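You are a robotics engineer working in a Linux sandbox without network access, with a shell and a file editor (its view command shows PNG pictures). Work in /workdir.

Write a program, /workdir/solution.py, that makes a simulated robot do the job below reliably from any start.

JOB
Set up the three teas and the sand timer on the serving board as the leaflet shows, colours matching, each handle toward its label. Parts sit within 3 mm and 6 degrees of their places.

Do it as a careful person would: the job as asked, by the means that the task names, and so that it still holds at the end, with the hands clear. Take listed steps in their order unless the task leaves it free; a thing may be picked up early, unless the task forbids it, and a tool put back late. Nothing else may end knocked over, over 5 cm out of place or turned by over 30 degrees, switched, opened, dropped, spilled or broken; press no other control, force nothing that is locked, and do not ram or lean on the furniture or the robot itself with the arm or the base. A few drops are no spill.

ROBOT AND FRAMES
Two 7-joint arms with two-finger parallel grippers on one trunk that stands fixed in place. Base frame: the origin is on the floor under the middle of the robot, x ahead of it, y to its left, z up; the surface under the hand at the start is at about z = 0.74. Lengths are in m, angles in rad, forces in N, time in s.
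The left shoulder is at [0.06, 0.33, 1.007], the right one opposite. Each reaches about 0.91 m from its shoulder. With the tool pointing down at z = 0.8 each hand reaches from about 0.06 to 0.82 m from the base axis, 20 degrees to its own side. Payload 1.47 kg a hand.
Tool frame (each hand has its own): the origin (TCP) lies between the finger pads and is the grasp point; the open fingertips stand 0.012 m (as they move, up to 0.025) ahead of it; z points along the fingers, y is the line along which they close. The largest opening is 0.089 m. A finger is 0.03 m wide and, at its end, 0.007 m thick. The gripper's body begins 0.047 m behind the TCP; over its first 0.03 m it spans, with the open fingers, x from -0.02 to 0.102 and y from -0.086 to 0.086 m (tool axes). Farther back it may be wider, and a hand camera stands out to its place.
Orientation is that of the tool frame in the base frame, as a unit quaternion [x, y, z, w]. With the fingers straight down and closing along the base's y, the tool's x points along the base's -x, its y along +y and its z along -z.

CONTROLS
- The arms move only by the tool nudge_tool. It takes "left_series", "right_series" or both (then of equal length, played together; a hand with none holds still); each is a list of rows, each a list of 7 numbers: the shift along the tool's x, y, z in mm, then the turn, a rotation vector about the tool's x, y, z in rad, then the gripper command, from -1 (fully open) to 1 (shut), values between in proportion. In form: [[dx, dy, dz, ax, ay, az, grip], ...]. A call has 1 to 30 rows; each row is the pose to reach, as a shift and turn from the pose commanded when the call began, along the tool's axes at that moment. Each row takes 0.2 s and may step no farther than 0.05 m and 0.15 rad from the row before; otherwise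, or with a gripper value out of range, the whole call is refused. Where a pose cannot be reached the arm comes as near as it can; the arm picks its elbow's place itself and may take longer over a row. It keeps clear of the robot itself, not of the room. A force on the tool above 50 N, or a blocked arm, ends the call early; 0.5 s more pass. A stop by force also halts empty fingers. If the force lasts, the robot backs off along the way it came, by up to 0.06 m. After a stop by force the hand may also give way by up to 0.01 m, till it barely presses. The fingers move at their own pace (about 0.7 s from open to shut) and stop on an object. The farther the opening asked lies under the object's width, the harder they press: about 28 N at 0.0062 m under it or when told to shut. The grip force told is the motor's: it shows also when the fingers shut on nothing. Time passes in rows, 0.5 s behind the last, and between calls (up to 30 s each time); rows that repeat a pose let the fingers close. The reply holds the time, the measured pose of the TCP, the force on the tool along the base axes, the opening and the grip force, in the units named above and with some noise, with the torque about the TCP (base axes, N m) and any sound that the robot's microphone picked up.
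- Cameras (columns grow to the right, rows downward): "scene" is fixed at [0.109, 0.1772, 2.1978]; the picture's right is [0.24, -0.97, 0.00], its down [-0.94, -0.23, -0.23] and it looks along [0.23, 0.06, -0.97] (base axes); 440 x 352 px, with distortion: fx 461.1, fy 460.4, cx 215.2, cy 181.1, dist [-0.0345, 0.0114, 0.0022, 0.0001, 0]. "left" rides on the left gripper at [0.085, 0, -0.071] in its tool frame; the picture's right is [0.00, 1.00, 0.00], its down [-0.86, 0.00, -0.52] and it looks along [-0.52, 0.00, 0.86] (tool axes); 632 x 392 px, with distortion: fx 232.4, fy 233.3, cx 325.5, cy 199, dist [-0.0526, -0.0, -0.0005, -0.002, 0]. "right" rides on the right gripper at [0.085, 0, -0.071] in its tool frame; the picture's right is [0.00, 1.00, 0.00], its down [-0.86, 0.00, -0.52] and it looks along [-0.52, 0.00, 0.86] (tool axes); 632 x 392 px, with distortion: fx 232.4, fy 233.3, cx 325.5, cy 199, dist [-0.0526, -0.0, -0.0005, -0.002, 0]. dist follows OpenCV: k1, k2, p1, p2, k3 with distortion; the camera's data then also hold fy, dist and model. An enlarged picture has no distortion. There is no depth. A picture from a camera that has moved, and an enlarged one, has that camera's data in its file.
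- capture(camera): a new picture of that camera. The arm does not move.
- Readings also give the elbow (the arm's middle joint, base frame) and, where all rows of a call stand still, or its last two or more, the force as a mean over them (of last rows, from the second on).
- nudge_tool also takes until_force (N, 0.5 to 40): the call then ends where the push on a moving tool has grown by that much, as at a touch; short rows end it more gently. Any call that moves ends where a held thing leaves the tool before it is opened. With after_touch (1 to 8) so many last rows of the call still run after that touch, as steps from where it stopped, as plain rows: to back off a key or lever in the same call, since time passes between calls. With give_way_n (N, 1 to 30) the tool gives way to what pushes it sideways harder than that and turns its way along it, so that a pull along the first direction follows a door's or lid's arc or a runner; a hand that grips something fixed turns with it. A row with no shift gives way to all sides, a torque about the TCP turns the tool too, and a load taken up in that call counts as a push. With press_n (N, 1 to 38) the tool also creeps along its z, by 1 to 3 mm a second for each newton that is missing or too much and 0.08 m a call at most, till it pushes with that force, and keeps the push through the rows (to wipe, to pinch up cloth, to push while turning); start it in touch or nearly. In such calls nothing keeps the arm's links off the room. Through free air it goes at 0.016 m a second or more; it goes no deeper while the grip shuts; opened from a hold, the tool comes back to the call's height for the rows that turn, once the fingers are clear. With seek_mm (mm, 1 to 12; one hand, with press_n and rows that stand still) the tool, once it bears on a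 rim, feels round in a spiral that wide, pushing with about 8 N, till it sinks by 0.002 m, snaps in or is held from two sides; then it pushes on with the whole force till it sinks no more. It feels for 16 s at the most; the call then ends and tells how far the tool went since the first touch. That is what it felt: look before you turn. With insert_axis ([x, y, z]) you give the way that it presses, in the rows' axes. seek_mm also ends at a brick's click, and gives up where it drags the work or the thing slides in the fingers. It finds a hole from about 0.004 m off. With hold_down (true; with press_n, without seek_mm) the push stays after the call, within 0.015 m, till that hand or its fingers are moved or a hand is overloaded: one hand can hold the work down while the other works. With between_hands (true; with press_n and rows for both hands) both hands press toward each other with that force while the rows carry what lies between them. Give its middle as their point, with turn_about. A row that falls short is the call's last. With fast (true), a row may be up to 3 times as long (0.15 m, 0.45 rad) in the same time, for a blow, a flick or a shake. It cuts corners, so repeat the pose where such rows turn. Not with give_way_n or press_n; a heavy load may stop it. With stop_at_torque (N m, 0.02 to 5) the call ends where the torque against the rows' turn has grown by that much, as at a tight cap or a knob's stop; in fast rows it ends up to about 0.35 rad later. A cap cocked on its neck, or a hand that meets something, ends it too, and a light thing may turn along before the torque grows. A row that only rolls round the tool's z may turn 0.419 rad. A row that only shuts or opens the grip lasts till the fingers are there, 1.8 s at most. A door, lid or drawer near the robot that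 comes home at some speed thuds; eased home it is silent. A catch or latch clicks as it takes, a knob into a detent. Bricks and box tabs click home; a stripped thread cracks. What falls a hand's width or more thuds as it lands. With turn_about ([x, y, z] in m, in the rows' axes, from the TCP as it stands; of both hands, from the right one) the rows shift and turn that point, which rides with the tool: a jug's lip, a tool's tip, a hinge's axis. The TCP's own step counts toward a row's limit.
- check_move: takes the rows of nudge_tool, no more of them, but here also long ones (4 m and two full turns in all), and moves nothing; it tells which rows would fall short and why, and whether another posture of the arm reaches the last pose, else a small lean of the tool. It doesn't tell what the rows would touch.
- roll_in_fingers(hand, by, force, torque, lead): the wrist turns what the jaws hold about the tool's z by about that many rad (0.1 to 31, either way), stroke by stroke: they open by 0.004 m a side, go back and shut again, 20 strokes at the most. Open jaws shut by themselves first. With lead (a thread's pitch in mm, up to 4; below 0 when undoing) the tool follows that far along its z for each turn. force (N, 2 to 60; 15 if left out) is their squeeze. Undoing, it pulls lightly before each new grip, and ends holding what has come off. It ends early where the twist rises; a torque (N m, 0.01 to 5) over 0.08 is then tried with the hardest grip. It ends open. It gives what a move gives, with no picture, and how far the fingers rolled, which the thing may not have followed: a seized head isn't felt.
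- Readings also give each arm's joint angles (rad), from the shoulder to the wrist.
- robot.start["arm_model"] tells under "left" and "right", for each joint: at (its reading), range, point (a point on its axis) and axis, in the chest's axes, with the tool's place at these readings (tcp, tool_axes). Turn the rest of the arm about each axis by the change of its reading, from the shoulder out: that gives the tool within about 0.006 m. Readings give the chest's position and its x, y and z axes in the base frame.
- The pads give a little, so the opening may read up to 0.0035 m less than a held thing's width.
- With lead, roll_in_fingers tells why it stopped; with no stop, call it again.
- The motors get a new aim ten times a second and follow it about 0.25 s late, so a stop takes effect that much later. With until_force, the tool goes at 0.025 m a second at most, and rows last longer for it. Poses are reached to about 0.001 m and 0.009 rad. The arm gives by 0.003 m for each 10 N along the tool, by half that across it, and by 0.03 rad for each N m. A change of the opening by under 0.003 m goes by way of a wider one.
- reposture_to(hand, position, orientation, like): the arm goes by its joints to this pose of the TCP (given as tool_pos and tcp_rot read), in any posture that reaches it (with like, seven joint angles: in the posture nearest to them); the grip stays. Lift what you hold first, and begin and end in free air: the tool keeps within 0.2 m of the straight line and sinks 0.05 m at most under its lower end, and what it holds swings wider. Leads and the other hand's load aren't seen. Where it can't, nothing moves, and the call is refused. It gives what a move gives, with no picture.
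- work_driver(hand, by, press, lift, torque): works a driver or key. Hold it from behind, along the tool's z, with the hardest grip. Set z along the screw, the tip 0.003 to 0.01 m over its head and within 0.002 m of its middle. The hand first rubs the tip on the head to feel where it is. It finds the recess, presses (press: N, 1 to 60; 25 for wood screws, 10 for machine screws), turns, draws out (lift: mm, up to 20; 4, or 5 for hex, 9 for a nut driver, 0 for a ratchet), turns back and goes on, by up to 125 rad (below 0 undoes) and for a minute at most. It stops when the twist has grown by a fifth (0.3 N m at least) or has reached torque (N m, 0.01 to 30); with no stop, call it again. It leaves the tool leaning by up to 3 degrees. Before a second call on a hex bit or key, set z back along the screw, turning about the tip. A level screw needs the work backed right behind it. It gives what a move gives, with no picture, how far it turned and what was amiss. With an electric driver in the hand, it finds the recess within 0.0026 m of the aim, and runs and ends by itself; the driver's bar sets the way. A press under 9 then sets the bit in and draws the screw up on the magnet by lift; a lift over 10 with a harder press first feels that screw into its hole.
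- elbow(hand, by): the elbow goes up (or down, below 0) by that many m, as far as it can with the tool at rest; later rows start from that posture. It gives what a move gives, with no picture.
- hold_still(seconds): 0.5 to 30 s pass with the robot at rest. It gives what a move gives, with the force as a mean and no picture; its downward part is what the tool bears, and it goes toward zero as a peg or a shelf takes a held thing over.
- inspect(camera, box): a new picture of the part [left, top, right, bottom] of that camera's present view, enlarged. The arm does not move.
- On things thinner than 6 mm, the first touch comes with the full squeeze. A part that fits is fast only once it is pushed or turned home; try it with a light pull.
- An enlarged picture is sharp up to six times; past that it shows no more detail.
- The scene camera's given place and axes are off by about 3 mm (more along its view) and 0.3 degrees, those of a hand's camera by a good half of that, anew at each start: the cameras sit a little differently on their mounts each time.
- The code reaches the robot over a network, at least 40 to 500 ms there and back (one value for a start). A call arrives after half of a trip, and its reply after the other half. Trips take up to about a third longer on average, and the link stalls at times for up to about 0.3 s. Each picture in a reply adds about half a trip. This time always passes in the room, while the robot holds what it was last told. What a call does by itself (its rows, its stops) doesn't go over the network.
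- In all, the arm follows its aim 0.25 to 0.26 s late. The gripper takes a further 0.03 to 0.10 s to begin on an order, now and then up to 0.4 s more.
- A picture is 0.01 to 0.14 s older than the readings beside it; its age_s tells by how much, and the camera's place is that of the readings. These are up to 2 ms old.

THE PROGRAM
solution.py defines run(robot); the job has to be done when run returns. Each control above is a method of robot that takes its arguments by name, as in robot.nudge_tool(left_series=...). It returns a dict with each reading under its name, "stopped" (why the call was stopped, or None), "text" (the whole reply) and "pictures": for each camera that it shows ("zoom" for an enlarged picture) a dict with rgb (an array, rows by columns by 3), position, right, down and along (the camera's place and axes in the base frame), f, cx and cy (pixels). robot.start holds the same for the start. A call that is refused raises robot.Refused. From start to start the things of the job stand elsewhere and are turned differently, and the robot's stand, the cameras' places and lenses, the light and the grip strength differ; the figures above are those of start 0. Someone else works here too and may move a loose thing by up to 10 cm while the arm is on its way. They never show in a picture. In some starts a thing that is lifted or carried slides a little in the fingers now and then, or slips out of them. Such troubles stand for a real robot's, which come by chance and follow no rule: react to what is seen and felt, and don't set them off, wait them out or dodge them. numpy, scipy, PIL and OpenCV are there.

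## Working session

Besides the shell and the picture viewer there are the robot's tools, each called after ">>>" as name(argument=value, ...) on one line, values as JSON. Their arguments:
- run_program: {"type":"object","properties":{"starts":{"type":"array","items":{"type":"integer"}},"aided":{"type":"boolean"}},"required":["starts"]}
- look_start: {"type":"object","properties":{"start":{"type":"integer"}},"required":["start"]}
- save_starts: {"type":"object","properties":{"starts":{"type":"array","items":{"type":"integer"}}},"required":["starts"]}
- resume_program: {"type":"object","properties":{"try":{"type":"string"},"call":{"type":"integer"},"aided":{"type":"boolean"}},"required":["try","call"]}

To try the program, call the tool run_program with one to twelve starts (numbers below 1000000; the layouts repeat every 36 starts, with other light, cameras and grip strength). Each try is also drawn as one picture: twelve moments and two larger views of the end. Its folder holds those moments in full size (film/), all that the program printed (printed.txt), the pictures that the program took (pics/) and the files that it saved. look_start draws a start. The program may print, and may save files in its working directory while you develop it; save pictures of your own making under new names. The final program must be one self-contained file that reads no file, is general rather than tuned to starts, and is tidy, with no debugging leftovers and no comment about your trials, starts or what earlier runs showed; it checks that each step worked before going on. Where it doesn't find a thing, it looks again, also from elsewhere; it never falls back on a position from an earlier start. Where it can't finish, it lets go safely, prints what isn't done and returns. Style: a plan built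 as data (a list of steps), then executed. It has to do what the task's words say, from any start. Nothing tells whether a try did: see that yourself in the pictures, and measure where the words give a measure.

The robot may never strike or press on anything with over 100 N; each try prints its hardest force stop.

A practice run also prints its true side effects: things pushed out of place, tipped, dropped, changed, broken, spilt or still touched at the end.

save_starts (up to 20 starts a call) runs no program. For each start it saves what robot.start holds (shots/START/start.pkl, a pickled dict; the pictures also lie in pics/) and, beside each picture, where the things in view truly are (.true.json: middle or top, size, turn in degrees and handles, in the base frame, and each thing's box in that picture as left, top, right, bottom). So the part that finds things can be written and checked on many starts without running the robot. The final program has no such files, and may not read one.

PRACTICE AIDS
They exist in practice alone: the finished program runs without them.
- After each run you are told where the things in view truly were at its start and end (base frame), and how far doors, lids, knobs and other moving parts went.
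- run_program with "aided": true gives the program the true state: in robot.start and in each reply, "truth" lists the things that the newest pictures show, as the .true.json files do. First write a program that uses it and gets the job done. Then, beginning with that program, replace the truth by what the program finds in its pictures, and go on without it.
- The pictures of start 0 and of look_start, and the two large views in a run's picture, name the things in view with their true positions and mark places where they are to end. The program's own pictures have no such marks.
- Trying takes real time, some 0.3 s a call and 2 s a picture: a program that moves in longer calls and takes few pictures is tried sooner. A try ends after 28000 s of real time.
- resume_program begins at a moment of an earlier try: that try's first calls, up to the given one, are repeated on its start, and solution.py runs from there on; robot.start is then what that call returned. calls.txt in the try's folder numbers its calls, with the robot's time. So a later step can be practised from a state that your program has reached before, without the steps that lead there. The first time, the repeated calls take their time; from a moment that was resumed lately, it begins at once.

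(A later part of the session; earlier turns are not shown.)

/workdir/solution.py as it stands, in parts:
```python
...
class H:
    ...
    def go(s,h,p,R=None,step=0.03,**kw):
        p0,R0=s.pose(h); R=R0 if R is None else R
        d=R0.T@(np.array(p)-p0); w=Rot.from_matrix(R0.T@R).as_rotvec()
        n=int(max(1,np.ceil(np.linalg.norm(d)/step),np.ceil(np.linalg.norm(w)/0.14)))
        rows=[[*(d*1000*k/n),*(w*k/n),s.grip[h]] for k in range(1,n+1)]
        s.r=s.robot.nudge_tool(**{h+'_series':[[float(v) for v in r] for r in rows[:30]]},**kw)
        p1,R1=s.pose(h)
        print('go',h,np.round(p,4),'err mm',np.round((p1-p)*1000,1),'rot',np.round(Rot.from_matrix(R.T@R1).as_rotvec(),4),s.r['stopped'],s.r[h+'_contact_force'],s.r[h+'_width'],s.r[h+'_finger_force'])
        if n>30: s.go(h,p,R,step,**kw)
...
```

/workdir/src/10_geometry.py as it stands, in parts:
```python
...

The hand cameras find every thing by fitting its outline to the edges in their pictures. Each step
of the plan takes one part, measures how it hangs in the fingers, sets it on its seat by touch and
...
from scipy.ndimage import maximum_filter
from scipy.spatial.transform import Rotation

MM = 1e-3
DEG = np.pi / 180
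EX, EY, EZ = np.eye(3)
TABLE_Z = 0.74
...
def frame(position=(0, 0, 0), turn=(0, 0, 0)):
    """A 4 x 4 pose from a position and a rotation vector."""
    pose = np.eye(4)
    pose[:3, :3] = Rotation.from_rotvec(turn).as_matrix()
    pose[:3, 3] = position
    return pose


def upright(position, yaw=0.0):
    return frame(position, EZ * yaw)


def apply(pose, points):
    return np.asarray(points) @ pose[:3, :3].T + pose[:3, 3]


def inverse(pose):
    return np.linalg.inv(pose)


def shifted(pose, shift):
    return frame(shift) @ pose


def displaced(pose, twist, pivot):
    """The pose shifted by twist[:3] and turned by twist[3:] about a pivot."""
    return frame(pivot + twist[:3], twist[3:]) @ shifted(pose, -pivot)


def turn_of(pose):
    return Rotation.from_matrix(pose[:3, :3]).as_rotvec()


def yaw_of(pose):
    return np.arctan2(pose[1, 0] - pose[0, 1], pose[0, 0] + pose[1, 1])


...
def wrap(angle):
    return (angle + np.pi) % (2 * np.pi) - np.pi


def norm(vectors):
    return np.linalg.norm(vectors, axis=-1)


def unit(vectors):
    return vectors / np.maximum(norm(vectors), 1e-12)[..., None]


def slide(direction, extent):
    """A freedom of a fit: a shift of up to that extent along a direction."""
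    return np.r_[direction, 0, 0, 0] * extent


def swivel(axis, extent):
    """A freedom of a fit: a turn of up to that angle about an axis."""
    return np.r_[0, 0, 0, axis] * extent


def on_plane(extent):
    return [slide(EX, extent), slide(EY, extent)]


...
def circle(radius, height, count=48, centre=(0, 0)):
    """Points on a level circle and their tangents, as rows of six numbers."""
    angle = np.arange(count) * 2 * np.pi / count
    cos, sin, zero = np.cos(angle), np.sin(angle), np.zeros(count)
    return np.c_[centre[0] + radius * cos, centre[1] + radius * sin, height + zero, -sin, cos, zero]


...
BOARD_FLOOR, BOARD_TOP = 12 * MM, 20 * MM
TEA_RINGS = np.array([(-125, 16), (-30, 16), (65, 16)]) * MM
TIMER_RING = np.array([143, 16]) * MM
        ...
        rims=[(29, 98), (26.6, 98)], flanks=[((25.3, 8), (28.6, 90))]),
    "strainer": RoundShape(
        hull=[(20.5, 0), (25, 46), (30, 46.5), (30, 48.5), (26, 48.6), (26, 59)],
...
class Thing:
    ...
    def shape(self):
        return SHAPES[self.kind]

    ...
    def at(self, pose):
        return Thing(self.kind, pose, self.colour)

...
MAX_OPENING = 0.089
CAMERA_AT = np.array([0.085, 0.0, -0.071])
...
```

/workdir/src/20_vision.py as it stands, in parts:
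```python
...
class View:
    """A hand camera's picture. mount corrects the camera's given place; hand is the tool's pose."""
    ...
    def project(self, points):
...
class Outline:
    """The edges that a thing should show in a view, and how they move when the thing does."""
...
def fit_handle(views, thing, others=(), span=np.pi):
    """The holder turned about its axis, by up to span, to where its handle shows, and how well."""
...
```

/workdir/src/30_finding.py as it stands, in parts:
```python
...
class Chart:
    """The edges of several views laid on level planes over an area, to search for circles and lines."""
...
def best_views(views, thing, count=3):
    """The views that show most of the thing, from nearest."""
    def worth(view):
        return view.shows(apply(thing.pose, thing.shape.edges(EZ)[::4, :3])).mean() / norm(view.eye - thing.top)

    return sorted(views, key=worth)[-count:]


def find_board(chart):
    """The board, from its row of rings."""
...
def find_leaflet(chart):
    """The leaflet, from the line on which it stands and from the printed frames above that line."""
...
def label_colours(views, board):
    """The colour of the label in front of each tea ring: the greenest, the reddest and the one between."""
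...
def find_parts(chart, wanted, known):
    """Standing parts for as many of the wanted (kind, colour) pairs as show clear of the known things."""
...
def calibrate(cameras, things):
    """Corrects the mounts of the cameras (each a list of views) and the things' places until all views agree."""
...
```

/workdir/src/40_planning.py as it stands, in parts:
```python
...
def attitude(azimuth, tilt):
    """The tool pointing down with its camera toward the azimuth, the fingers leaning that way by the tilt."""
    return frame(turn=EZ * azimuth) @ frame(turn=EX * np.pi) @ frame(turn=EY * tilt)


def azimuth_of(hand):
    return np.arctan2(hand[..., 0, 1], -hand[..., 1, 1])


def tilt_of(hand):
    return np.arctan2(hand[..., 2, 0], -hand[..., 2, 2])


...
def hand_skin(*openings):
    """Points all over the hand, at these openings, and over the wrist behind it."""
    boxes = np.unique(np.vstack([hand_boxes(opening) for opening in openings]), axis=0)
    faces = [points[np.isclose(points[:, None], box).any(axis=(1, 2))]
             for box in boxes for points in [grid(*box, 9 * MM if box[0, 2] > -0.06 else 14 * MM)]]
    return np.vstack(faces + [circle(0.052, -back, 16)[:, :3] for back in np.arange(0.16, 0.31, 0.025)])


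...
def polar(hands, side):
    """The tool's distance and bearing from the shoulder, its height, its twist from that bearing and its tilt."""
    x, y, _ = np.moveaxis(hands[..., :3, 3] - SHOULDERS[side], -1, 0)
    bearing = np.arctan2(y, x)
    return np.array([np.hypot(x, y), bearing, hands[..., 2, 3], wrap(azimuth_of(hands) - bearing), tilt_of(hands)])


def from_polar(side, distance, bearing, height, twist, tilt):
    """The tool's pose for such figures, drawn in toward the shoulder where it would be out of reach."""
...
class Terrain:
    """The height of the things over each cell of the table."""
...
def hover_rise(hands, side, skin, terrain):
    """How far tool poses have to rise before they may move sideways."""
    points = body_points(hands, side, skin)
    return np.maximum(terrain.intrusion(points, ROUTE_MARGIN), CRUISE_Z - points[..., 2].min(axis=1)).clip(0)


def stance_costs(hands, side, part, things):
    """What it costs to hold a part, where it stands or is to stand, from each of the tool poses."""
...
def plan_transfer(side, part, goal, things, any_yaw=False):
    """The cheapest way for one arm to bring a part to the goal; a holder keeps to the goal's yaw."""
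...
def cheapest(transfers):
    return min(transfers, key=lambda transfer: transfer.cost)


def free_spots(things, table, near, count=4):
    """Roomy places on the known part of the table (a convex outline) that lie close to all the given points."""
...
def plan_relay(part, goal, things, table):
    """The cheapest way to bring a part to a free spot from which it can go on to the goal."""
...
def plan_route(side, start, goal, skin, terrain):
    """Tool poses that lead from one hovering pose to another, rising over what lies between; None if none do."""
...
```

```bash
cd /workdir && cat > src/50_arm.py <<'E'


# ---------------------------------------------------------------- the arms

class Setback(Exception):
    """Something did not go as planned; the step may be tried again."""


def shake(pose, other):
    """The distance and the angle between two poses."""
    between = inverse(pose) @ other
    return norm(between[:3, 3]), norm(turn_of(between))


def blend(pose, other, share):
    between = inverse(pose) @ other
    return pose @ frame(share * between[:3, 3], share * turn_of(between))


def eased(path, pace):
    """Poses, one for each row, that run along the path at up to that pace, starting and ending gently."""
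    lengths = [max(distance / pace, angle / 0.13, 1e-6) for distance, angle in map(shake, path, path[1:])]
    marks = np.r_[0, np.cumsum(lengths)]
    time = np.linspace(0, 1, int(1.5 * marks[-1]) + 3)[1:]
    places = np.interp(marks[-1] * time ** 2 * (3 - 2 * time), marks, np.arange(len(path)))
    pieces = np.minimum(places.astype(int), len(path) - 2)
    return [blend(path[piece], path[piece + 1], place - piece) for piece, place in zip(pieces, places)]


class Arm:
    """One arm with its gripper and camera. aim is the pose last commanded, pose the one measured."""

    def __init__(self, robot, side):
        self.robot, self.side = robot, side
        self.read(robot.start)
        self.aim, self.grip, self.mount = self.pose, -1.0, np.eye(4)
        self.lens = View(robot.start["pictures"][side], np.eye(4), self.pose, self.opening)
        self.part = self.hold = None

    def read(self, reply):
        turn = Rotation.from_quat(reply[f"{self.side}_tcp_rot"]).as_rotvec()
        self.pose, self.opening = frame(reply[f"{self.side}_tool_pos"], turn), reply[f"{self.side}_width"]
        self.reply = reply  #DBG

    @property
    def load(self):
        """The held part, where it is now."""
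        return self.part.at(self.pose @ self.hold)

    @property
    def skin(self):
        """Points all over the hand and what it holds, in the tool frame."""
        hand = hand_skin(round(self.opening, 2))
        return np.vstack([hand, apply(self.hold, self.part.shape.skin[::30])]) if self.part else hand

    def series(self, poses):
        steps = [inverse(self.aim) @ pose for pose in poses]
        return {f"{self.side}_series": [[*map(float, np.r_[step[:3, 3] / MM, turn_of(step)]), self.grip]
                                        for step in steps]}

    def can_follow(self, path):
        reply = self.robot.check_move(**self.series(path))
        if f"{self.side} hand would fall short" in reply: debug('SHORT', reply['text'][:400])  #DBG
        return f"{self.side} hand would fall short" not in reply

    def follow(self, path, pace=0.04, **stop):
        """Moves through the poses; tells whether it got to the end without being stopped."""
        poses = eased([self.aim, *path], pace)
        for chunk in np.array_split(poses, -(-len(poses) // 30)):
            reply = self.robot.nudge_tool(**self.series(chunk), **stop)
            self.read(reply)
            distance, angle = shake(self.pose, chunk[-1])
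            if reply["stopped"] or distance > 8 * MM or angle > 3 * DEG:
                if not stop or 'as asked' not in str(reply['stopped']): debug('STOP', reply['stopped'], distance, angle, reply[f'{self.side}_joint angles'], reply['text'][:300])  #DBG
                self.aim = self.pose
                return False
            self.aim = blend(chunk[-1], self.pose, 0.2)
        return True

    def move(self, *path, pace=0.04, **stop):
        if not self.follow(path, pace, **stop):
            raise Setback(f"the {self.side} arm was stopped on its way")

    def rise(self, height):
        self.move(shifted(self.aim, EZ * height), pace=0.025)

    def settle(self, goal, point):
        """Edges the tool on until a point that rides with it is where the goal pose puts it."""
        self.move(goal, pace=6 * MM)
        for _ in range(5):
            here = apply(self.pose, point)
            shift, turn = apply(goal, point) - here, turn_of(goal @ inverse(self.pose))
            debug('      settle', shift / MM, turn / DEG, level=2)  #DBG
            if norm(shift[:2]) < 0.3 * MM and abs(shift[2]) < MM and norm(turn) < 0.5 * DEG:
                break
            self.move(displaced(self.aim, 0.7 * np.r_[shift, turn], here))

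    def set_opening(self, opening):
        self.grip = float(np.clip(1 - 2 * opening / MAX_OPENING, -1, 1))
        self.read(self.robot.nudge_tool(**self.series([self.aim] * 3)))

    def reposture(self, goal):
        """Goes to a pose in the plain posture: elbow up and the wrist in the middle of its range."""
        orientation = Rotation.from_rotvec(turn_of(goal)).as_quat()
        self.read(self.robot.reposture_to(hand=self.side, position=goal[:3, 3].tolist(),
                                          orientation=orientation.tolist(), like=[0, -0.5, 0, 2, 0, 1.4, 0]))
        self.aim = blend(goal, self.pose, 0.5)

    def look(self, points=None):
        """A picture: the whole view, or the part of it that holds the points, enlarged."""
        if points is None:
            picture = self.robot.capture(camera=self.side)["pictures"][self.side]
        else:
            pixels = self.lens.project(apply(self.lens.hand @ inverse(self.pose), points)).clip(0, self.lens.size)
            low, high = pixels.min(axis=0), pixels.max(axis=0)
            size = np.clip(((high - low + 8) / self.lens.size).max(), 1 / 5, 1) * self.lens.size
            corner = np.clip((low + high - size) / 2, 0, self.lens.size - size)
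            box = np.r_[corner, corner + size].astype(int).tolist()
            picture = self.robot.inspect(camera=self.side, box=box)["pictures"]["zoom"]
        return View(picture, self.mount, self.pose, self.opening)
E
cat > src/60_job.py <<'E'


# ---------------------------------------------------------------- the job

@dataclass(frozen=True)
class Fit:
    """How a kind of part sits on the kind below it: the heights, over that one's foot, of its own foot
    when it is home and when it is about to enter."""
    below: str
    home: float
    mouth: float


FITS = {"holder": Fit("board", BOARD_FLOOR, 19 * MM), "glass": Fit("holder", 13 * MM, 64 * MM),
        "strainer": Fit("glass", 51.5 * MM, 98 * MM), "lid": Fit("strainer", 52 * MM, 59 * MM),
        "timer": Fit("board", BOARD_FLOOR, 20.5 * MM)}
RINGS = np.vstack([TEA_RINGS, TIMER_RING])
PARTS = [("holder", None)] * 3 + [("glass", None)] * 3 + [("timer", None)] + \
    list(itertools.product(("strainer", "lid"), COLOURS))
LOOKOUT_Z = 1.24
LOOKOUTS = {"left": [(0.46, 0.3), (0.76, 0.3), (0.73, 0.58), (0.46, 0.6)],
            "right": [(0.46, -0.3), (0.76, -0.3), (0.72, -0.02), (0.46, 0.0)]}
PARKING = {"left": (0.36, 0.58), "right": (0.36, -0.58)}
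NUDGES = np.array([(0, 0), (0, 0), (0.9, 0), (-0.9, 0), (0, 0.9), (0, -0.9), (1.8, 0), (-1.8, 0)]) * MM
ATTEMPTS = 6


@dataclass(frozen=True)
class Step:
    """One part goes to its seat on one ring of the board, or is only brought within easy reach of it."""
    kind: str
    ring: int
    colour: str | None = None
    only_fetch: bool = False

    def __str__(self):
        return f"{self.colour or ''} {self.kind} on ring {self.ring + 1}".strip()


def lookout(x, y):
    """The tool's pose from which its camera looks down on the table from high over that point."""
    hand = attitude(0, 15 * DEG)
    return shifted(hand, np.array([x, y, LOOKOUT_Z]) - apply(hand, CAMERA_AT))


def around(point, radius, low=0.0, high=0.0):
    return np.vstack([circle(radius, z, 12)[:, :3] for z in (low, high)]) + point


class Table:
    """What is known of the things on the table, and the arms that look at them and move them."""

    def __init__(self, robot):
        self.arms = {side: Arm(robot, side) for side in SHOULDERS}
        self.things, self.seated = [], {}
        self.board = self.outline = self.labels = self.working = None

    def others(self, *things):
        return [thing for thing in self.things if thing not in things]

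    def loose(self, kind, colour):
        return [thing for thing in self.others(*self.seated.values()) if (thing.kind, thing.colour) == (kind, colour)]

    def support(self, step):
        below = FITS[step.kind].below
        return self.board if below == "board" else self.seated[below, step.ring]

    def goal(self, step):
        """The step's part as it will sit on what is there now."""
        support = self.support(step)
        axis = apply(support.pose, (*RINGS[step.ring], 0) if support is self.board else EZ * FITS[step.kind].mouth)
        foot = (*axis[:2], support.foot[2] + FITS[step.kind].home)
        return Thing(step.kind, upright(foot, yaw_of(self.board.pose)), step.colour)

    def planned(self, kind, ring, colour=None):
        """A part as it will sit when the job is done."""
        height, below = 0.0, kind
        while below != "board":
            height, below = height + FITS[below].home, FITS[below].below
        return Thing(kind, self.board.pose @ frame((*RINGS[ring], height)), colour)

    # Moving about

    def use(self, side):
        """The arm on that side, with the other one out of its way."""
        if self.working not in (None, side):
            self.travel(self.arms[self.working], lookout(*PARKING[self.working]))
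        self.working = side
        return self.arms[side]

    def hover(self, arm, hand, least=0.0):
        """The pose straight above a tool pose from which the arm may move sideways."""
        return shifted(hand, EZ * max(hover_rise(hand[None], arm.side, arm.skin, Terrain(self.things))[0], least))

    def travel(self, arm, goal):
        route = plan_route(arm.side, arm.aim, goal, arm.skin, Terrain(self.things))
        if route is None:
            raise Setback(f"the {arm.side} arm finds no way")
        arm.move(*route)

    # Looking

    def survey(self):
        """Looks over the whole table, finds the things and corrects the cameras' mounts on them."""
        for arm in self.arms.values():
            arm.rise(max(1.15 - arm.pose[2, 3], 0))
        for side, arm in self.arms.items():
            arm.reposture(lookout(*PARKING[side]))
        views = {side: self.overview(side) for side in self.arms}
        chart = Chart(sum(views.values(), []), TABLE_AREA)
        self.board, leaflet = find_board(chart), find_leaflet(chart)
        self.things = [self.board, leaflet]
        self.things += find_parts(chart, PARTS, self.things)
        debug('found', len(self.things))  #DBG
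        for side in reversed(self.arms):
            views[side] += self.circle_round(side)
        calibrate(list(views.values()), self.others(leaflet))
        for arm in self.arms.values(): debug('mount', arm.mount[:3, 3] / MM, turn_of(arm.mount) / DEG)  #DBG
        self.labels = label_colours(best_views(chart.views, self.board), self.board)
        points = np.vstack([apply(thing.pose, thing.shape.skin[::50]) for thing in self.things])
        self.outline = cv2.convexHull(points[:, :2].astype(np.float32))

    def overview(self, side):
        arm, views = self.use(side), []
        for x, y in LOOKOUTS[side]:
            self.travel(arm, lookout(x, y))
            views.append(arm.look(around((x + 0.14, y, TABLE_Z), 0.31)))
        return views

    def circle_round(self, side):
        """Close pictures of the things in easy reach, from several sides."""
        arm, views = self.use(side), []
        easy = SHOULDERS[side] * (1, 0.5, 0) + (0.42, 0, TABLE_Z)
        centre = min((thing.foot for thing in self.things), key=lambda foot: norm(foot - easy))
        bearing = polar(frame(centre), side)[1]
        for twist, tilt in ((-120, 0), (0, 0), (0, 30), (120, 0)):
            self.travel(arm, self.hover(arm, shifted(attitude(bearing + twist * DEG, tilt * DEG), centre)))
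            views.append(arm.look(around(centre, 0.11)))
        return views

    def in_sight(self, view, thing, arm):
        """The things that may hide a thing in that view."""
        return self.others(thing) + ([arm.load] if arm.part else [])

    def remeasure(self, arm, view, thing, extent=4 * MM):
        """Updates a thing's place from a picture; tells whether it still shows about there."""
        freedoms = on_plane(extent) + ([swivel(EZ, DEG)] if thing.kind in ("board", "leaflet") else [])
        fitted, score = fit([view], thing, freedoms, self.in_sight(view, thing, arm))
        debug('     ', thing, 'moved', (fitted.foot - thing.foot)[:2] / MM, 'score %.2f' % score, level=1 if score < .5 else 2)  #DBG
        if score > LEAST_MATCH:
            thing.pose = fitted.pose
        return score > LEAST_MATCH

    def review(self, arm, point):
        """Checks that the loose parts round a point still stand where they stood, and seeks those that don't."""
        view = arm.look()
        near = [part for part in self.others(*self.seated.values())
                if part.kind in GRIPS and norm((part.foot - point)[:2]) < 0.22]
        moved = [part for part in near if Outline(view, part, self.in_sight(view, part, arm)).share > 0.7
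                 and not self.remeasure(arm, view, part)]
        for part in moved:
            self.seek(arm, part)
        if moved:
            raise Setback(f"the {moved[0]} was moved")

    def seek(self, arm, part):
        """Looks for a part that is not where it was thought to be: first nearby, then all over the table."""
        self.things = self.others(part)
        views = []
        for shift in (-0.06, 0.06):
            spot = from_polar(arm.side, *polar(lookout(part.foot[0] - 0.08, part.foot[1] + shift), arm.side))
            self.travel(arm, spot)
            views.append(arm.look(around(part.foot, 0.2)))
        found = find_parts(Chart(views, part.foot[:2] + [[-0.2], [0.2]]), [(part.kind, part.colour)], self.things)
        if not found:
            views = self.overview("right") + self.overview("left")
            found = find_parts(Chart(views, TABLE_AREA), [(part.kind, part.colour)], self.things)
        debug('   seek', part, part.foot, [f.foot for f in found])  #DBG
        self.things += found

    # Taking and setting down

    def take(self, transfer):
        """Picks a part up and lifts it clear."""
        arm, part, grip = self.use(transfer.side), transfer.part, GRIPS[transfer.part.kind]
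        arm.set_opening(grip.approach)
        self.travel(arm, self.hover(arm, part.pose @ transfer.grasp))
        self.review(arm, part.foot)
        over = grip.high - grip.low + 12 * MM
        arm.move(shifted(part.pose @ transfer.grasp, EZ * over), pace=0.02)
        view = arm.look(around(part.foot, part.shape.radius + 0.02, high=part.shape.height))
        if not self.remeasure(arm, view, part):
            raise Setback(f"the {part} is not under the hand")
        hand = part.pose @ transfer.grasp
        if part.kind == "holder":
            part.pose = fit_handle([view], part, span=9 * DEG)[0].pose
        note_truth('pre-grasp', part)  #DBG
        arm.move(shifted(hand, EZ * (over - 6 * MM)), hand, pace=5 * MM, until_force=6)
        arm.set_opening(0)
        debug('   gripped', arm.opening, 'pose err', (arm.pose - hand)[:3, 3] / MM)  #DBG
        if abs(arm.opening - grip.width) > 4 * MM:
            raise Setback(f"the fingers missed the {part}")
        arm.part, arm.hold = part, inverse(arm.pose) @ part.pose
        arm.hold[1, 3] = 0
        self.things.remove(part)
        arm.move(self.hover(arm, arm.aim), pace=0.02)
        self.check_load(arm)

    def check_load(self, arm, also=np.zeros((0, 3))):
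        """Measures how the part hangs in the fingers, from a picture that also shows some other points."""
        load = arm.load
        if arm.opening < GRIPS[load.kind].width / 2:
            raise Setback(f"the {load} slipped out of the fingers")
        view = arm.look(np.vstack([also, around(load.foot, load.shape.radius + 0.012, high=load.shape.height)]))
        closing = arm.pose[:3, 1]
        across = unit(np.cross(closing, EZ))
        steady, score = fit([view], load, [slide(across, 2 * MM), slide(closing, MM)])
        slid, slid_score = fit([view], load, [slide(across, 4 * MM), slide(closing, MM), slide(EZ, 8 * MM), swivel(closing, 8 * DEG)])
        debug('   in hand w', arm.opening, 'steady', apply(inverse(frame(load.foot, turn_of(attitude(azimuth_of(arm.pose), 0)))), steady.foot) / MM, '%.2f' % score, 'slid', apply(inverse(frame(load.foot, turn_of(attitude(azimuth_of(arm.pose), 0)))), slid.foot) / MM, 'pitch %.1f' % (turn_of(slid.pose @ inverse(load.pose)) @ closing / DEG), '%.2f' % slid_score)  #DBG
        load = slid if slid_score > score + 0.1 else steady
        if load.kind == "holder":
            load = fit_handle([view], load, span=9 * DEG)[0]
        arm.hold = inverse(arm.pose) @ load.pose
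        note_truth('in hand', load)  #DBG
        return view

    def stance(self, arm, goal):
        """The best tool pose to set the held part down at the goal; only a holder has to keep the goal's yaw."""
        yaws = [0] if goal.kind == "holder" else AZIMUTHS
        hands = np.array([goal.pose @ upright((0, 0, 0), yaw) @ inverse(arm.hold) for yaw in yaws])
        costs = stance_costs(hands, arm.side, goal, self.things)
        if not np.isfinite(costs.min()):
            raise Setback(f"the {arm.side} arm can't reach the place of the {goal}")
        return yaws[np.argmin(costs)]

    def lower(self, arm, pose, entry):
        """Lowers the held part from that height onto a pose, by touch; tells how far above it the part stopped."""
        hand = pose @ inverse(arm.hold)
        arm.settle(shifted(hand, EZ * entry), arm.hold[:3, 3])
        debug('   entry err', (arm.load.foot - pose[:3, 3]) / MM)  #DBG
        start = arm.aim
        if entry < 15 * MM or arm.follow([shifted(start, EZ * (5 * MM - entry))], pace=4 * MM, until_force=3):
            touched = not arm.follow([shifted(start, EZ * (-entry - 4 * MM))], pace=1.5 * MM, until_force=3)
        debug('   touch', (arm.load.foot - pose[:3, 3]) / MM, arm.reply['stopped'] and 'stop', arm.reply[arm.side + '_contact_force'], arm.reply[arm.side + '_ft_torque'])  #DBG
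        return arm.load.foot[2] - pose[2, 3]

    def let_go(self, arm):
        """Opens the fingers round the part, rises off it and returns the part."""
        part, grip = arm.part, GRIPS[arm.part.kind]
        part.pose = upright(arm.load.foot, yaw_of(arm.load.pose))
        arm.set_opening(grip.release)
        arm.part = None
        self.things.append(part)
        arm.move(shifted(arm.aim, EZ * (grip.high - grip.low + 15 * MM)), pace=8 * MM)
        return part

    def put_aside(self, arm, goal):
        """Sets the held part down on a free spot of the table."""
        pose = goal.pose @ upright((0, 0, 0), self.stance(arm, goal))
        self.travel(arm, self.hover(arm, pose @ inverse(arm.hold)))
        self.review(arm, goal.foot)
        self.check_load(arm)
        if self.lower(arm, pose, 20 * MM) > 4 * MM:
            raise Setback(f"something is under the {goal}")
        part = self.let_go(arm)
        part.pose[2, 3] = TABLE_Z
        arm.move(self.hover(arm, arm.aim), pace=0.025)

    def seat(self, arm, step):
        """Sets the held part on its seat and looks whether it sits right."""
        support, entry = self.support(step), FITS[step.kind].mouth - FITS[step.kind].home
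        spin = upright((0, 0, 0), self.stance(arm, self.goal(step)))
        self.travel(arm, self.hover(arm, self.goal(step).pose @ spin @ inverse(arm.hold)))
        view = arm.look()
        if not self.remeasure(arm, view, self.board):
            raise Setback("the board was moved")
        for nudge in NUDGES:
            goal = self.goal(step)
            arm.move(shifted(goal.pose @ spin @ inverse(arm.hold), EZ * (entry + 18 * MM)), pace=0.015)
            view = self.check_load(arm, around(goal.foot + EZ * entry, 0.04))
            if not self.remeasure(arm, view, support):
                raise Setback(f"the {support} is not where it was")
            across = attitude(azimuth_of(arm.pose), 0)[:3, :2]
            pose = shifted(self.goal(step).pose @ spin, across @ nudge)
            if self.lower(arm, pose, entry + 2.5 * MM) < 3 * MM:
                break
        else:
            raise Setback(f"the {arm.part} does not go in")
        part = self.let_go(arm)
        part.pose[2, 3] = pose[2, 3]
        view = arm.look(around(part.foot, part.shape.radius + 0.03, high=part.shape.height))
        ok = self.remeasure(arm, view, part)
        debug('   seated', ok, (part.foot - self.goal(step).foot) / MM, 'vs ring', (part.foot - self.planned(step.kind, step.ring).foot) / MM)  #DBG
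        note_truth('seated', part)  #DBG
        self.seated[step.kind, step.ring] = part
        arm.move(self.hover(arm, arm.aim), pace=0.025)

    # Steps

    def choose(self, step):
        """The transfer that serves the step best; equal parts are shared out among the rings that still need one."""
        parts = self.loose(step.kind, step.colour)
        if not parts:
            raise Setback(f"no {step.kind} is to be seen")
        rings = [step.ring] + [ring for ring in range(3) if len(parts) > 1 and ring != step.ring
                               and (step.kind, ring) not in self.seated]
        transfers = [[cheapest(plan_transfer(side, part, self.planned(step.kind, ring, step.colour), self.things)
                               for side in self.arms) for part in parts] for ring in rings]
        costs = np.minimum([[transfer.cost for transfer in row] for row in transfers], 2 * RELAY_COST)
        return transfers[0][linear_sum_assignment(costs)[1][0]]

    def perform(self, step):
        transfer = self.choose(step)
        if transfer.cost > RELAY_COST + 0.3:
            relay = plan_relay(transfer.part, transfer.goal, self.things, self.outline)
            if relay.cost < transfer.cost:
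                debug('relay', step, relay.side, 'cost %.1f' % relay.cost, 'tilt %.0f' % (tilt_of(relay.grasp) / DEG), relay.part.foot, relay.goal.foot)  #DBG
                self.take(relay)
                self.put_aside(self.arms[relay.side], relay.goal)
                transfer = self.choose(step)
        if not np.isfinite(transfer.cost):
            raise Setback(f"the {transfer.part} is out of reach")
        debug(step, transfer.side, 'cost %.1f' % transfer.cost, 'tilt %.0f' % (tilt_of(transfer.grasp) / DEG), transfer.part.foot)  #DBG
        self.take(transfer)
        self.seat(self.arms[transfer.side], step)

    def recover(self):
        """Brings the working arm back to a safe state: empty-handed and above everything."""
        arm = self.arms[self.working]
        if arm.part and arm.opening < GRIPS[arm.part.kind].width / 2:
            lost, arm.part = arm.load, None
            arm.set_opening(MAX_OPENING)
            arm.move(self.hover(arm, arm.aim), pace=0.025)
            self.seek(arm, lost.at(upright((*lost.foot[:2], TABLE_Z))))
        elif arm.part:
            arm.move(self.hover(arm, arm.aim), pace=0.025)
            spot = free_spots(self.things, self.outline, [SHOULDERS[arm.side]])[0]
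            self.put_aside(arm, arm.part.at(upright(spot, yaw_of(arm.load.pose))))
        else:
            arm.set_opening(max(arm.opening + 10 * MM, 0.03))
            arm.move(self.hover(arm, arm.aim), pace=0.025)


def make_plan(table):
    """The leaflet's steps: holders, glasses, strainers, lids, then the timer."""
    teas = [Step(kind, ring, colour if kind in COLOURED_RIM else None)
            for kind in ("holder", "glass", "strainer", "lid") for ring, colour in enumerate(table.labels)]
    return teas + [Step("timer", 3)]


def run(robot):
    table = Table(robot)
    table.survey()
    for step in make_plan(table):
        for _ in range(ATTEMPTS):
            try:
                table.perform(step)
                break
            except Setback as setback:
                print(f"{step}: {setback}")
                table.recover()
        else:
            print("not done", step)
            break
    table.travel(table.arms[table.working], lookout(*PARKING[table.working]))
E
sed -i 's/^from scipy.spatial.transform import Rotation/from scipy.optimize import linear_sum_assignment\n&/' src/10_geometry.py
cat > dev/hook.py <<'E'


import pickle, time, traceback, builtins
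np.set_printoptions(suppress=True, linewidth=200, precision=2)
LOG, LINES, STATE = [], [], {'calls': 0, 'truth': None, 'clock': 0}
def fmt(a):
    if isinstance(a, np.ndarray) and a.size <= 3 and np.abs(a).max() < 1 and np.abs(a).max() > .7: return np.array2string(a, precision=3)
    return str(a)
def debug(*a, level=1):
    LINES.append('%s[c%d p%d t%.0f] ' % (' ' if level > 1 else '', STATE['calls'], len(LOG), STATE['clock']) + ' '.join(map(fmt, a)))
def print(*a):
    builtins.print('[c%d p%d]' % (STATE['calls'], len(LOG)), *a); debug('PRINT', *a)
NAMES = {'holder': 'glass holder', 'glass': 'tea glass', 'timer': 'sand timer', 'board': 'serving board'}
def note_truth(tag, part):
    T = STATE['truth']
    if not T: return
    T = T['things'] if isinstance(T, dict) else T
    name = NAMES.get(part.kind) or f"{part.colour} strainer" + (' lid' if part.kind == 'lid' else '')
    c = apply(part.pose, [0, -.0153 * (part.kind == 'holder'), part.shape.height / 2])
    T = [t for t in T if t['name'] == name]
    if T:
        t = min(T, key=lambda t: norm(t['centre'] - c))
        debug('      truth', tag, 'est-true', (c - t['centre']) / MM, 'tilt', t['tilt'], 'yaw %.1f' % (wrap(yaw_of(part.pose) - t['yaw'] * DEG) / DEG) if part.kind == 'holder' else '')
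class Spy:
    def __init__(s, robot): s.robot = robot; s.start = robot.start; s.Refused = robot.Refused; s.last = robot.start
    def __getattr__(s, name):
        def call(**kw):
            r = getattr(s.robot, name)(**kw); STATE['calls'] += 1
            if 'clock' in r: STATE['clock'] = r['clock']
            if 'left_tool_pos' in r: s.last = r
            if r.get('pictures'):
                STATE['truth'] = r.get('truth'); pic = dict(list(r['pictures'].values())[0]); pic.pop('rgb')
                LOG.append(dict(cam=kw.get('camera'), call=STATE['calls'], pic=pic, truth=r.get('truth'), r={k: v for k, v in s.last.items() if k.startswith(('left', 'right'))},
                                things=[(t.kind, t.pose.copy(), t.colour) for t in STATE['table'].things if t] if 'table' in STATE else [],
                                load=[(a.part.kind, a.pose @ a.hold, a.part.colour) for a in STATE['table'].arms.values() if a.part] if 'table' in STATE else []))
            for k in ('sound', 'sounds'):
                if r.get(k): debug('SOUND', r[k])
            if name == 'nudge_tool' and any(w in r['text'] for w in ('thud', 'left the', 'slip', 'click', 'crack')): debug('TEXT', r['text'][:300])
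            return r
        return call
_init = Table.__init__
def _spy_init(self, robot): _init(self, robot); STATE['table'] = self
Table.__init__ = _spy_init
_run = run
def run(robot):
    t0 = time.process_time()
    try: _run(Spy(robot))
    except Exception: print(traceback.format_exc()[-700:])
    finally:
        debug('cpu', time.process_time() - t0)
        open('debug.txt', 'w').write('\n'.join(LINES) + '\n')
        pickle.dump(dict(log=LOG, mounts={s: a.mount for s, a in STATE['table'].arms.items()}), open('log.pkl', 'wb'))
E
cat > build.sh <<'E'
cd /workdir
if [ -n "$1" ]; then cat src/*.py > solution.py; for h in "$@"; do cat dev/$h.py >> solution.py; done; else cat src/*.py | grep -v '#DBG' > solution.py; fi
python -c "import ast;ast.parse(open('solution.py').read())"
E
sh build.sh hook; python - <<'E'
import pickle,numpy as np
L=pickle.load(open('/workdir/runs/007_start0/log.pkl','rb'))
for l in L[:6]: print(l['tag'],{k:(np.round(v,3) if k not in('rgb','model') else '') for k,v in l['pic'].items()})
E
```

```text
serving board {'position': array([0.659, 0.149, 0.952]), 'right': array([-0.   , -1.   , -0.003]), 'down': array([-0.856, -0.001,  0.517]), 'along': array([-0.517,  0.002, -0.856]), 'f': np.float64(594.1), 'cx': np.float64(315.9), 'cy': np.float64(282.9), 'age_s': np.float64(0.125), 'rgb': ''}
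serving board {'position': array([0.644, 0.003, 0.951]), 'right': array([-0.893, -0.45 ,  0.   ]), 'down': array([-0.385,  0.765,  0.517]), 'along': array([-0.233,  0.461, -0.856]), 'f': np.float64(701.1), 'cx': np.float64(321.1), 'cy': np.float64(97.4), 'age_s': np.float64(0.131), 'rgb': ''}
serving board {'position': array([0.568, 0.146, 0.962]), 'right': array([-0.747,  0.664, -0.01 ]), 'down': array([0.564, 0.642, 0.52 ]), 'along': array([ 0.352,  0.383, -0.854]), 'f': np.float64(477.9), 'cx': np.float64(308.8), 'cy': np.float64(460.8), 'age_s': np.float64(0.116), 'rgb': ''}
serving board {'position': array([0.588, 0.108, 0.951]), 'right': array([-0.934, -0.357, -0.002]), 'down': array([-0.306,  0.796,  0.522]), 'along': array([-0.185,  0.489, -0.853]), 'f': np.float64(513.6), 'cx': np.float64(312.7), 'cy': np.float64(382.5), 'age_s': np.float64(0.112), 'rgb': ''}
serving board {'position': array([0.756, 0.148, 0.951]), 'right': array([-0.001, -1.   ,  0.001]), 'down': array([-0.855,  0.001,  0.518]), 'along': array([-0.518, -0.   , -0.855]), 'f': np.float64(728.2), 'cx': np.float64(321.2), 'cy': np.float64(47.1), 'age_s': np.float64(0.142), 'rgb': ''}
serving board {'position': array([0.604, 0.23 , 0.972]), 'right': array([ 0.931, -0.365,  0.004]), 'down': array([-0.314, -0.794,  0.52 ]), 'along': array([-0.187, -0.486, -0.854]), 'f': np.float64(637.4), 'cx': np.float64(318.9), 'cy': np.float64(311.5), 'age_s': np.float64(0.131), 'rgb': ''}
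```

>>> run_program(starts=[0], aided=true)

```text
start 0: the program ran to its end; ended at 1215 s after 673 calls; force stops 0; side effects: none; picture: runs/009_start0/film.png
truly, at the start (base frame, m): serving board middle [0.555, 0.25, 0.75], turned -90.0 degrees; glass holder middle [0.564, 0.528, 0.772], turned 132.0 degrees; tea glass middle [0.487, 0.676, 0.789], turned 70.0 degrees; black strainer middle [0.374, -0.014, 0.769], turned 4.0 degrees; black strainer lid middle [0.678, 0.388, 0.753], turned -36.0 degrees; glass holder middle [0.412, 0.541, 0.772], turned -34.0 degrees; tea glass middle [0.705, 0.051, 0.789], turned -65.0 degrees; green strainer middle [0.361, 0.323, 0.769], turned -125.0 degrees; green strainer lid middle [0.377, -0.134, 0.753], turned -49.0 degrees; glass holder middle [0.704, -0.055, 0.772], turned -77.0 degrees; tea glass middle [0.509, -0.019, 0.789], turned -29.0 degrees; pink strainer middle [0.389, 0.12, 0.769], turned -165.0 degrees; pink strainer lid middle [0.353, 0.214, 0.753], turned 76.0 degrees; sand timer middle [0.685, -0.138, 0.778], turned 55.0 degrees
truly, at the end (base frame, m): serving board middle [0.555, 0.25, 0.75], turned -90.0 degrees; glass holder middle [0.556, 0.371, 0.784], turned -72.0 degrees; tea glass middle [0.373, 0.444, 0.789], turned 52.0 degrees; black strainer middle [0.374, -0.014, 0.769], turned 4.0 degrees; black strainer lid middle [0.678, 0.388, 0.753], turned -36.0 degrees; glass holder middle [0.557, 0.276, 0.784], turned -72.0 degrees; tea glass middle [0.705, 0.051, 0.789], turned -65.0 degrees; green strainer middle [0.361, 0.323, 0.769], turned -125.0 degrees; green strainer lid middle [0.377, -0.134, 0.753], turned -49.0 degrees; glass holder middle [0.557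, 0.18, 0.784], turned -71.0 degrees; tea glass middle [0.509, -0.019, 0.789], turned -29.0 degrees; pink strainer middle [0.389, 0.12, 0.769], turned -165.0 degrees; pink strainer lid middle [0.353, 0.214, 0.753], turned 76.0 degrees; sand timer middle [0.685, -0.138, 0.778], turned 55.0 degrees
[c190 p46] glass on ring 1: the glass does not go in
[c293 p60] glass on ring 1: the glass does not go in
[c379 p74] glass on ring 1: the glass does not go in
[c473 p88] glass on ring 1: the glass does not go in
[c569 p102] glass on ring 1: the glass does not go in
[c657 p116] glass on ring 1: the glass does not go in
[c672 p118] not done glass on ring 1
```

```bash
cd /workdir && head -105 runs/009_start0/debug.txt | cut -c1-210; tail -1 runs/009_start0/debug.txt
```

```text
[c21 p8 t44] found 15
[c40 p16 t125] mount [ 0.17 -0.02  1.42] [-0.13 -0.09 -0.18]
[c40 p16 t125] mount [ 0.23  0.33 -0.42] [ 0.06  0.19 -0.07]
[c40 p16 t125] holder on ring 1 left cost 0.2 tilt 0 [0.554 0.519 0.74 ]
 [c44 p17 t148]       black lid moved [ 1.01 -3.1 ] score 0.68
 [c44 p17 t148]       holder moved [-1.45 -1.82] score 0.64
 [c44 p17 t148]       holder moved [-2.42 -2.25] score 0.71
 [c46 p18 t150]       holder moved [-0.811 -0.332] score 0.63
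[c46 p18 t150]       truth pre-grasp est-true [-0.69 -1.22  0.  ] tilt 0 yaw 0.5
[c48 p18 t155]    gripped 0.0582 pose err [ 0.18  0.25 -0.18]
[c50 p19 t158]    in hand w 0.0582 steady [ 0.15 -0.12  0.  ] 0.62 slid [-0.18 -0.27 -0.29] pitch -0.4 0.67
[c50 p19 t158]       truth in hand est-true [ 0.16 -3.46  0.  ] tilt 0 yaw -8.5
 [c53 p20 t166]       board moved [ 0.26 -0.51] score 0.91
[c55 p21 t169]    in hand w 0.0582 steady [-1.69  1.2  -0.  ] 0.49 slid [-2.39  1.45  0.87] pitch -0.9 0.65
[c55 p21 t169]       truth in hand est-true [-0.1   3.63 -0.26] tilt 0 yaw -18.0
 [c55 p21 t169]       board moved [ 0.14 -0.61] score 0.84
 [c56 p21 t171]       settle [0.386 0.011 0.907] [-0.11  0.06  0.05]
 [c57 p21 t172]       settle [0.186 0.211 0.707] [-0.11  0.06  0.05]
[c57 p21 t172]    entry err [-0.19 -0.21  8.79]
[c58 p21 t175]    touch [-0.19 -0.33  2.49] stop [-0.6, -0.1, -0.4] [-0.01, 0.05, 0.01]
 [c61 p22 t179]       holder moved [0.2  1.01] score 0.76
[c61 p22 t179]    seated True [0.01 0.67 0.  ] vs ring [0.01 0.67 0.  ]
[c61 p22 t179]       truth seated est-true [0.93 3.78 0.  ] tilt 0 yaw -17.0
[c62 p22 t180] holder on ring 2 left cost 0.3 tilt 0 [0.419 0.553 0.74 ]
 [c65 p23 t186]       holder moved [ 2.46 -0.19] score 0.60
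 [c67 p24 t188]       holder moved [-0.569 -0.898] score 0.70
[c67 p24 t188]       truth pre-grasp est-true [ 0.48 -1.39  0.  ] tilt 0 yaw -0.1
[c69 p24 t193]    gripped 0.0593 pose err [ 0.63 -0.37 -0.38]
[c71 p25 t196]    in hand w 0.0593 steady [-0.12  1.35  0.  ] 0.73 slid [-0.11  1.37 -0.38] pitch -0.2 0.73
[c71 p25 t196]       truth in hand est-true [-0.644  0.882  0.596] tilt 0 yaw -9.1
 [c73 p26 t200]       board moved [-0.39  0.09] score 0.87
[c75 p27 t203]    in hand w 0.0593 steady [0.92  0.153 0.   ] 0.51 slid [ 0.906 -0.053 -0.35 ] pitch -0.2 0.53
[c75 p27 t203]       truth in hand est-true [ 0.59  2.99 -0.19] tilt 0 yaw -18.1
 [c75 p27 t203]       board moved [-0.117 -0.869] score 0.81
 [c76 p27 t205]       settle [ 0.67 -1.06 -0.19] [-0.05  0.2   0.09]
 [c77 p27 t206]       settle [-0.715 -0.336 -0.998] [-0.02 -0.27  0.09]
 [c78 p27 t207]       settle [-0.315  0.864 -0.398] [-0.02 -0.27  0.09]
 [c79 p27 t208]       settle [-0.14 -0.25  0.51] [-0.05  0.2  -0.49]
 [c80 p27 t209]       settle [ 0.07 -0.16  1.01] [-0.05  0.2   0.09]
[c81 p27 t210]    entry err [-0.07  0.26  9.99]
[c82 p27 t213]    touch [1.03 0.36 0.09] stop [0.3, 0.6, 0.1] [-0.02, 0.05, -0.02]
 [c85 p28 t218]       holder moved [-0.09  0.4 ] score 0.61
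[c85 p28 t218]    seated True [0.944 0.752 0.   ] vs ring [0.944 0.752 0.   ]
[c85 p28 t218]       truth seated est-true [0.52 3.09 0.  ] tilt 0 yaw -18.2
[c86 p28 t219] holder on ring 3 right cost 0.4 tilt 15 [ 0.72  -0.052  0.74 ]
 [c91 p29 t235]       timer moved [-0.74  1.37] score 0.68
 [c91 p29 t235]       glass moved [-2.32  0.61] score 0.82
 [c91 p29 t235]       holder moved [-1.83  0.41] score 0.59
 [c93 p30 t237]       holder moved [-0.06  -0.714] score 0.65
[c93 p30 t237]       truth pre-grasp est-true [-0.651 -0.978  0.   ] tilt 0 yaw -0.1
[c95 p30 t243]    gripped 0.0587 pose err [-2.18  1.29 -0.05]
[c97 p31 t245]    in hand w 0.0587 steady [ 0.37 -0.41 -0.  ] 0.65 slid [ 0.37 -0.57 -0.41] pitch -0.3 0.70
[c97 p31 t245]       truth in hand est-true [-1.69  2.07  0.52] tilt 0 yaw -10.1
 [c99 p32 t249]       board moved [-1.89  2.51] score 0.82
[c101 p33 t252]    in hand w 0.0587 steady [0.21 0.54 0.  ] 0.60 slid [-0.004  0.574 -0.713] pitch -0.4 0.66
[c101 p33 t252]       truth in hand est-true [-1.05  4.31  0.44] tilt 0 yaw -19.7
 [c101 p33 t252]       board moved [ 0.8  -1.46] score 0.73
 [c102 p33 t254]       settle [ 0.63  0.2  -0.2 ] [ 0.18 -0.09  0.09]
 [c103 p33 t255]       settle [ 0.53  0.2  -0.4 ] [ 0.18 -0.09  0.09]
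 [c104 p33 t256]       settle [0.34 0.21 0.39] [-0.34 -0.11  0.16]
 [c105 p33 t257]       settle [-0.438 -0.539 -0.708] [-0.07  0.19 -0.21]
 [c106 p33 t258]       settle [ 0.46 -0.08  0.39] [-0.11  0.3  -0.3 ]
[c107 p33 t259]    entry err [ 0.42  0.1  10.1 ]
[c108 p33 t263]    touch [0.42 0.3  0.1 ] stop [0.4, -0.8, 1.0] [0.01, -0.05, -0.01]
 [c111 p34 t267]       holder moved [-0.31  0.3 ] score 0.77
[c111 p34 t267]    seated True [0.11 0.61 0.  ] vs ring [0.11 0.61 0.  ]
[c111 p34 t267]       truth seated est-true [-1.53  5.02  0.  ] tilt 0 yaw -19.3
[c112 p34 t268] glass on ring 1 left cost 0.0 tilt 0 [0.489 0.677 0.74 ]
 [c117 p35 t288]       glass moved [-1.2  -1.65] score 0.76
 [c119 p36 t290]       glass moved [-0.16  0.38] score 0.75
[c119 p36 t290]       truth pre-grasp est-true [ 0.54 -0.27  0.  ] tilt 0 
[c121 p36 t295]    gripped 0.0566 pose err [-1.04 -0.73 -1.55]
[c123 p37 t298]    in hand w 0.0566 steady [-0.25  1.01 -0.  ] 0.61 slid [ 1.42  0.67 -1.78] pitch 0.1 0.76
[c123 p37 t298]       truth in hand est-true [ 1.57 -0.52  1.68] tilt 0 
 [c125 p38 t302]       board moved [1.6  0.82] score 0.81
[c127 p39 t304]    in hand w 0.0566 steady [ 0.15  0.24 -0.  ] 0.64 slid [-7.7   0.14  0.93] pitch -4.5 0.63
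[c127 p39 t304]       truth in hand est-true [ 1.3  -0.69  1.99] tilt 0 
 [c127 p39 t304]       holder moved [-0.26  0.11] score 0.63
 [c128 p39 t306]       settle [-0.1   0.62  1.31] [0.16 0.19 0.01]
 [c129 p39 t307]       settle [-0.21 -0.37  0.35] [-0.23 -0.54  0.01]
 [c130 p39 t308]       settle [ 0.4   0.12 -0.49] [0.16 0.19 0.01]
 [c131 p39 t309]       settle [ 0.2   0.02 -0.09] [0.16 0.19 0.01]
[c131 p39 t309]    entry err [-0.2  -0.02 53.59]
[c133 p39 t315]    touch [0.18 0.45 4.79] stop [0.6, 0.6, 0.0] [0.05, 0.01, 0.0]
[c135 p40 t318]    in hand w 0.0566 steady [-0.34 -0.11 -0.  ] 0.64 slid [-0.45 -0.1  -0.11] pitch -0.1 0.64
[c135 p40 t318]       truth in hand est-true [ 1.53 -1.38  1.46] tilt 1 
 [c135 p40 t318]       holder moved [0.09 0.51] score 0.64
 [c136 p40 t320]       settle [0.886 0.366 0.336] [-0.25 -0.31  0.01]
 [c137 p40 t321]       settle [-1.01  0.6   0.01] [0.04 0.29 0.01]
 [c138 p40 t322]       settle [ 0.1  -0.34 -0.07] [ 0.21 -0.38  0.01]
 [c139 p40 t323]       settle [0.09 0.6  0.31] [ 0.04  0.29 -0.11]
 [c140 p40 t324]       settle [-1.21  0.2  -0.59] [0.04 0.29 0.01]
[c141 p40 t325]    entry err [-1.06  0.42 52.76]
[c143 p40 t331]    touch [-0.08  0.34  4.96] stop [-0.7, -0.8, 0.1] [-0.04, -0.06, -0.01]
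[c145 p41 t333]    in hand w 0.0566 steady [ 0.08 -0.17  0.  ] 0.65 slid [ 0.33 -0.16 -0.13] pitch 0.1 0.64
[c145 p41 t333]       truth in hand est-true [ 0.71 -0.59  2.37] tilt 0 
 [c145 p41 t333]       holder moved [-0.21  0.19] score 0.63
 [c146 p41 t336]       settle [ 0.414 -0.844 -0.393] [ 0.04  0.29 -0.11]
 [c147 p41 t337]       settle [0.752 0.907 0.931] [ 0.2  -0.27  0.01]
 [c148 p41 t338]       settle [-0.3  -1.07 -0.09] [0.15 0.3  0.01]
 [c149 p41 t339]       settle [-0.29 -0.29  0.42] [-0.4   0.02  0.01]
 [c150 p41 t340]       settle [1.01 0.85 0.13] [-0.04 -0.17  0.01]
[c151 p41 t341]    entry err [-0.21  0.65 54.07]
[c153 p41 t347]    touch [0.19 0.45 4.77] stop [-0.2, -0.6, 0.1] [0.02, 0.04, 0.0]
[c155 p42 t349]    in hand w 0.0566 steady [ 0.29  0.05 -0.  ] 0.65 slid [-7.46  0.03  0.43] pitch -4.7 0.63
[c673 p118 t1214] cpu 102.094252966
```

```bash
cd /workdir && ls runs/009_start0/pics | head -50 | tr '\n' ' '; ls runs/009_start0/pics | wc -l; cat runs/009_start0/pics/044_left.json | head -c 1500; head -30 runs/009_start0/calls.txt | cut -c1-150
```

```text
000_left.json 000_left.png 000_right.json 000_right.png 000_scene.json 000_scene.png 008_zoom.json 008_zoom.png 011_zoom.json 011_zoom.png 013_zoom.json 013_zoom.png 016_zoom.json 016_zoom.png 020_zoom.json 020_zoom.png 022_zoom.json 022_zoom.png 025_zoom.json 025_zoom.png 027_zoom.json 027_zoom.png 030_zoom.json 030_zoom.png 033_zoom.json 033_zoom.png 035_zoom.json 035_zoom.png 038_zoom.json 038_zoom.png 045_zoom.json 045_zoom.png 048_zoom.json 048_zoom.png 050_zoom.json 050_zoom.png 053_zoom.json 053_zoom.png 059_left.json 059_left.png 061_zoom.json 061_zoom.png 066_zoom.json 066_zoom.png 069_left.json 069_left.png 072_zoom.json 072_zoom.png 079_zoom.json 079_zoom.png 242
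1 2.6 s nudge_tool
2 5.2 s nudge_tool
3 9.8 s reposture_to
4 12.9 s reposture_to
5 16.3 s nudge_tool
6 16.4 s inspect
7 19.9 s nudge_tool
8 20.0 s inspect
9 23.3 s nudge_tool
10 23.4 s inspect
11 26.7 s nudge_tool
12 26.9 s inspect
13 28.7 s nudge_tool
14 32.0 s nudge_tool
15 32.2 s inspect
16 35.6 s nudge_tool
17 35.8 s inspect
18 40.9 s nudge_tool
19 41.1 s inspect
20 44.4 s nudge_tool
21 44.5 s inspect
22 79.0 s nudge_tool
23 79.2 s inspect
24 85.3 s nudge_tool
25 85.4 s inspect
26 87.9 s nudge_tool
27 88.1 s inspect
28 94.2 s nudge_tool
29 94.3 s inspect
30 98.4 s nudge_toolcat: runs/009_start0/pics/044_left.json: No such file or directory
```

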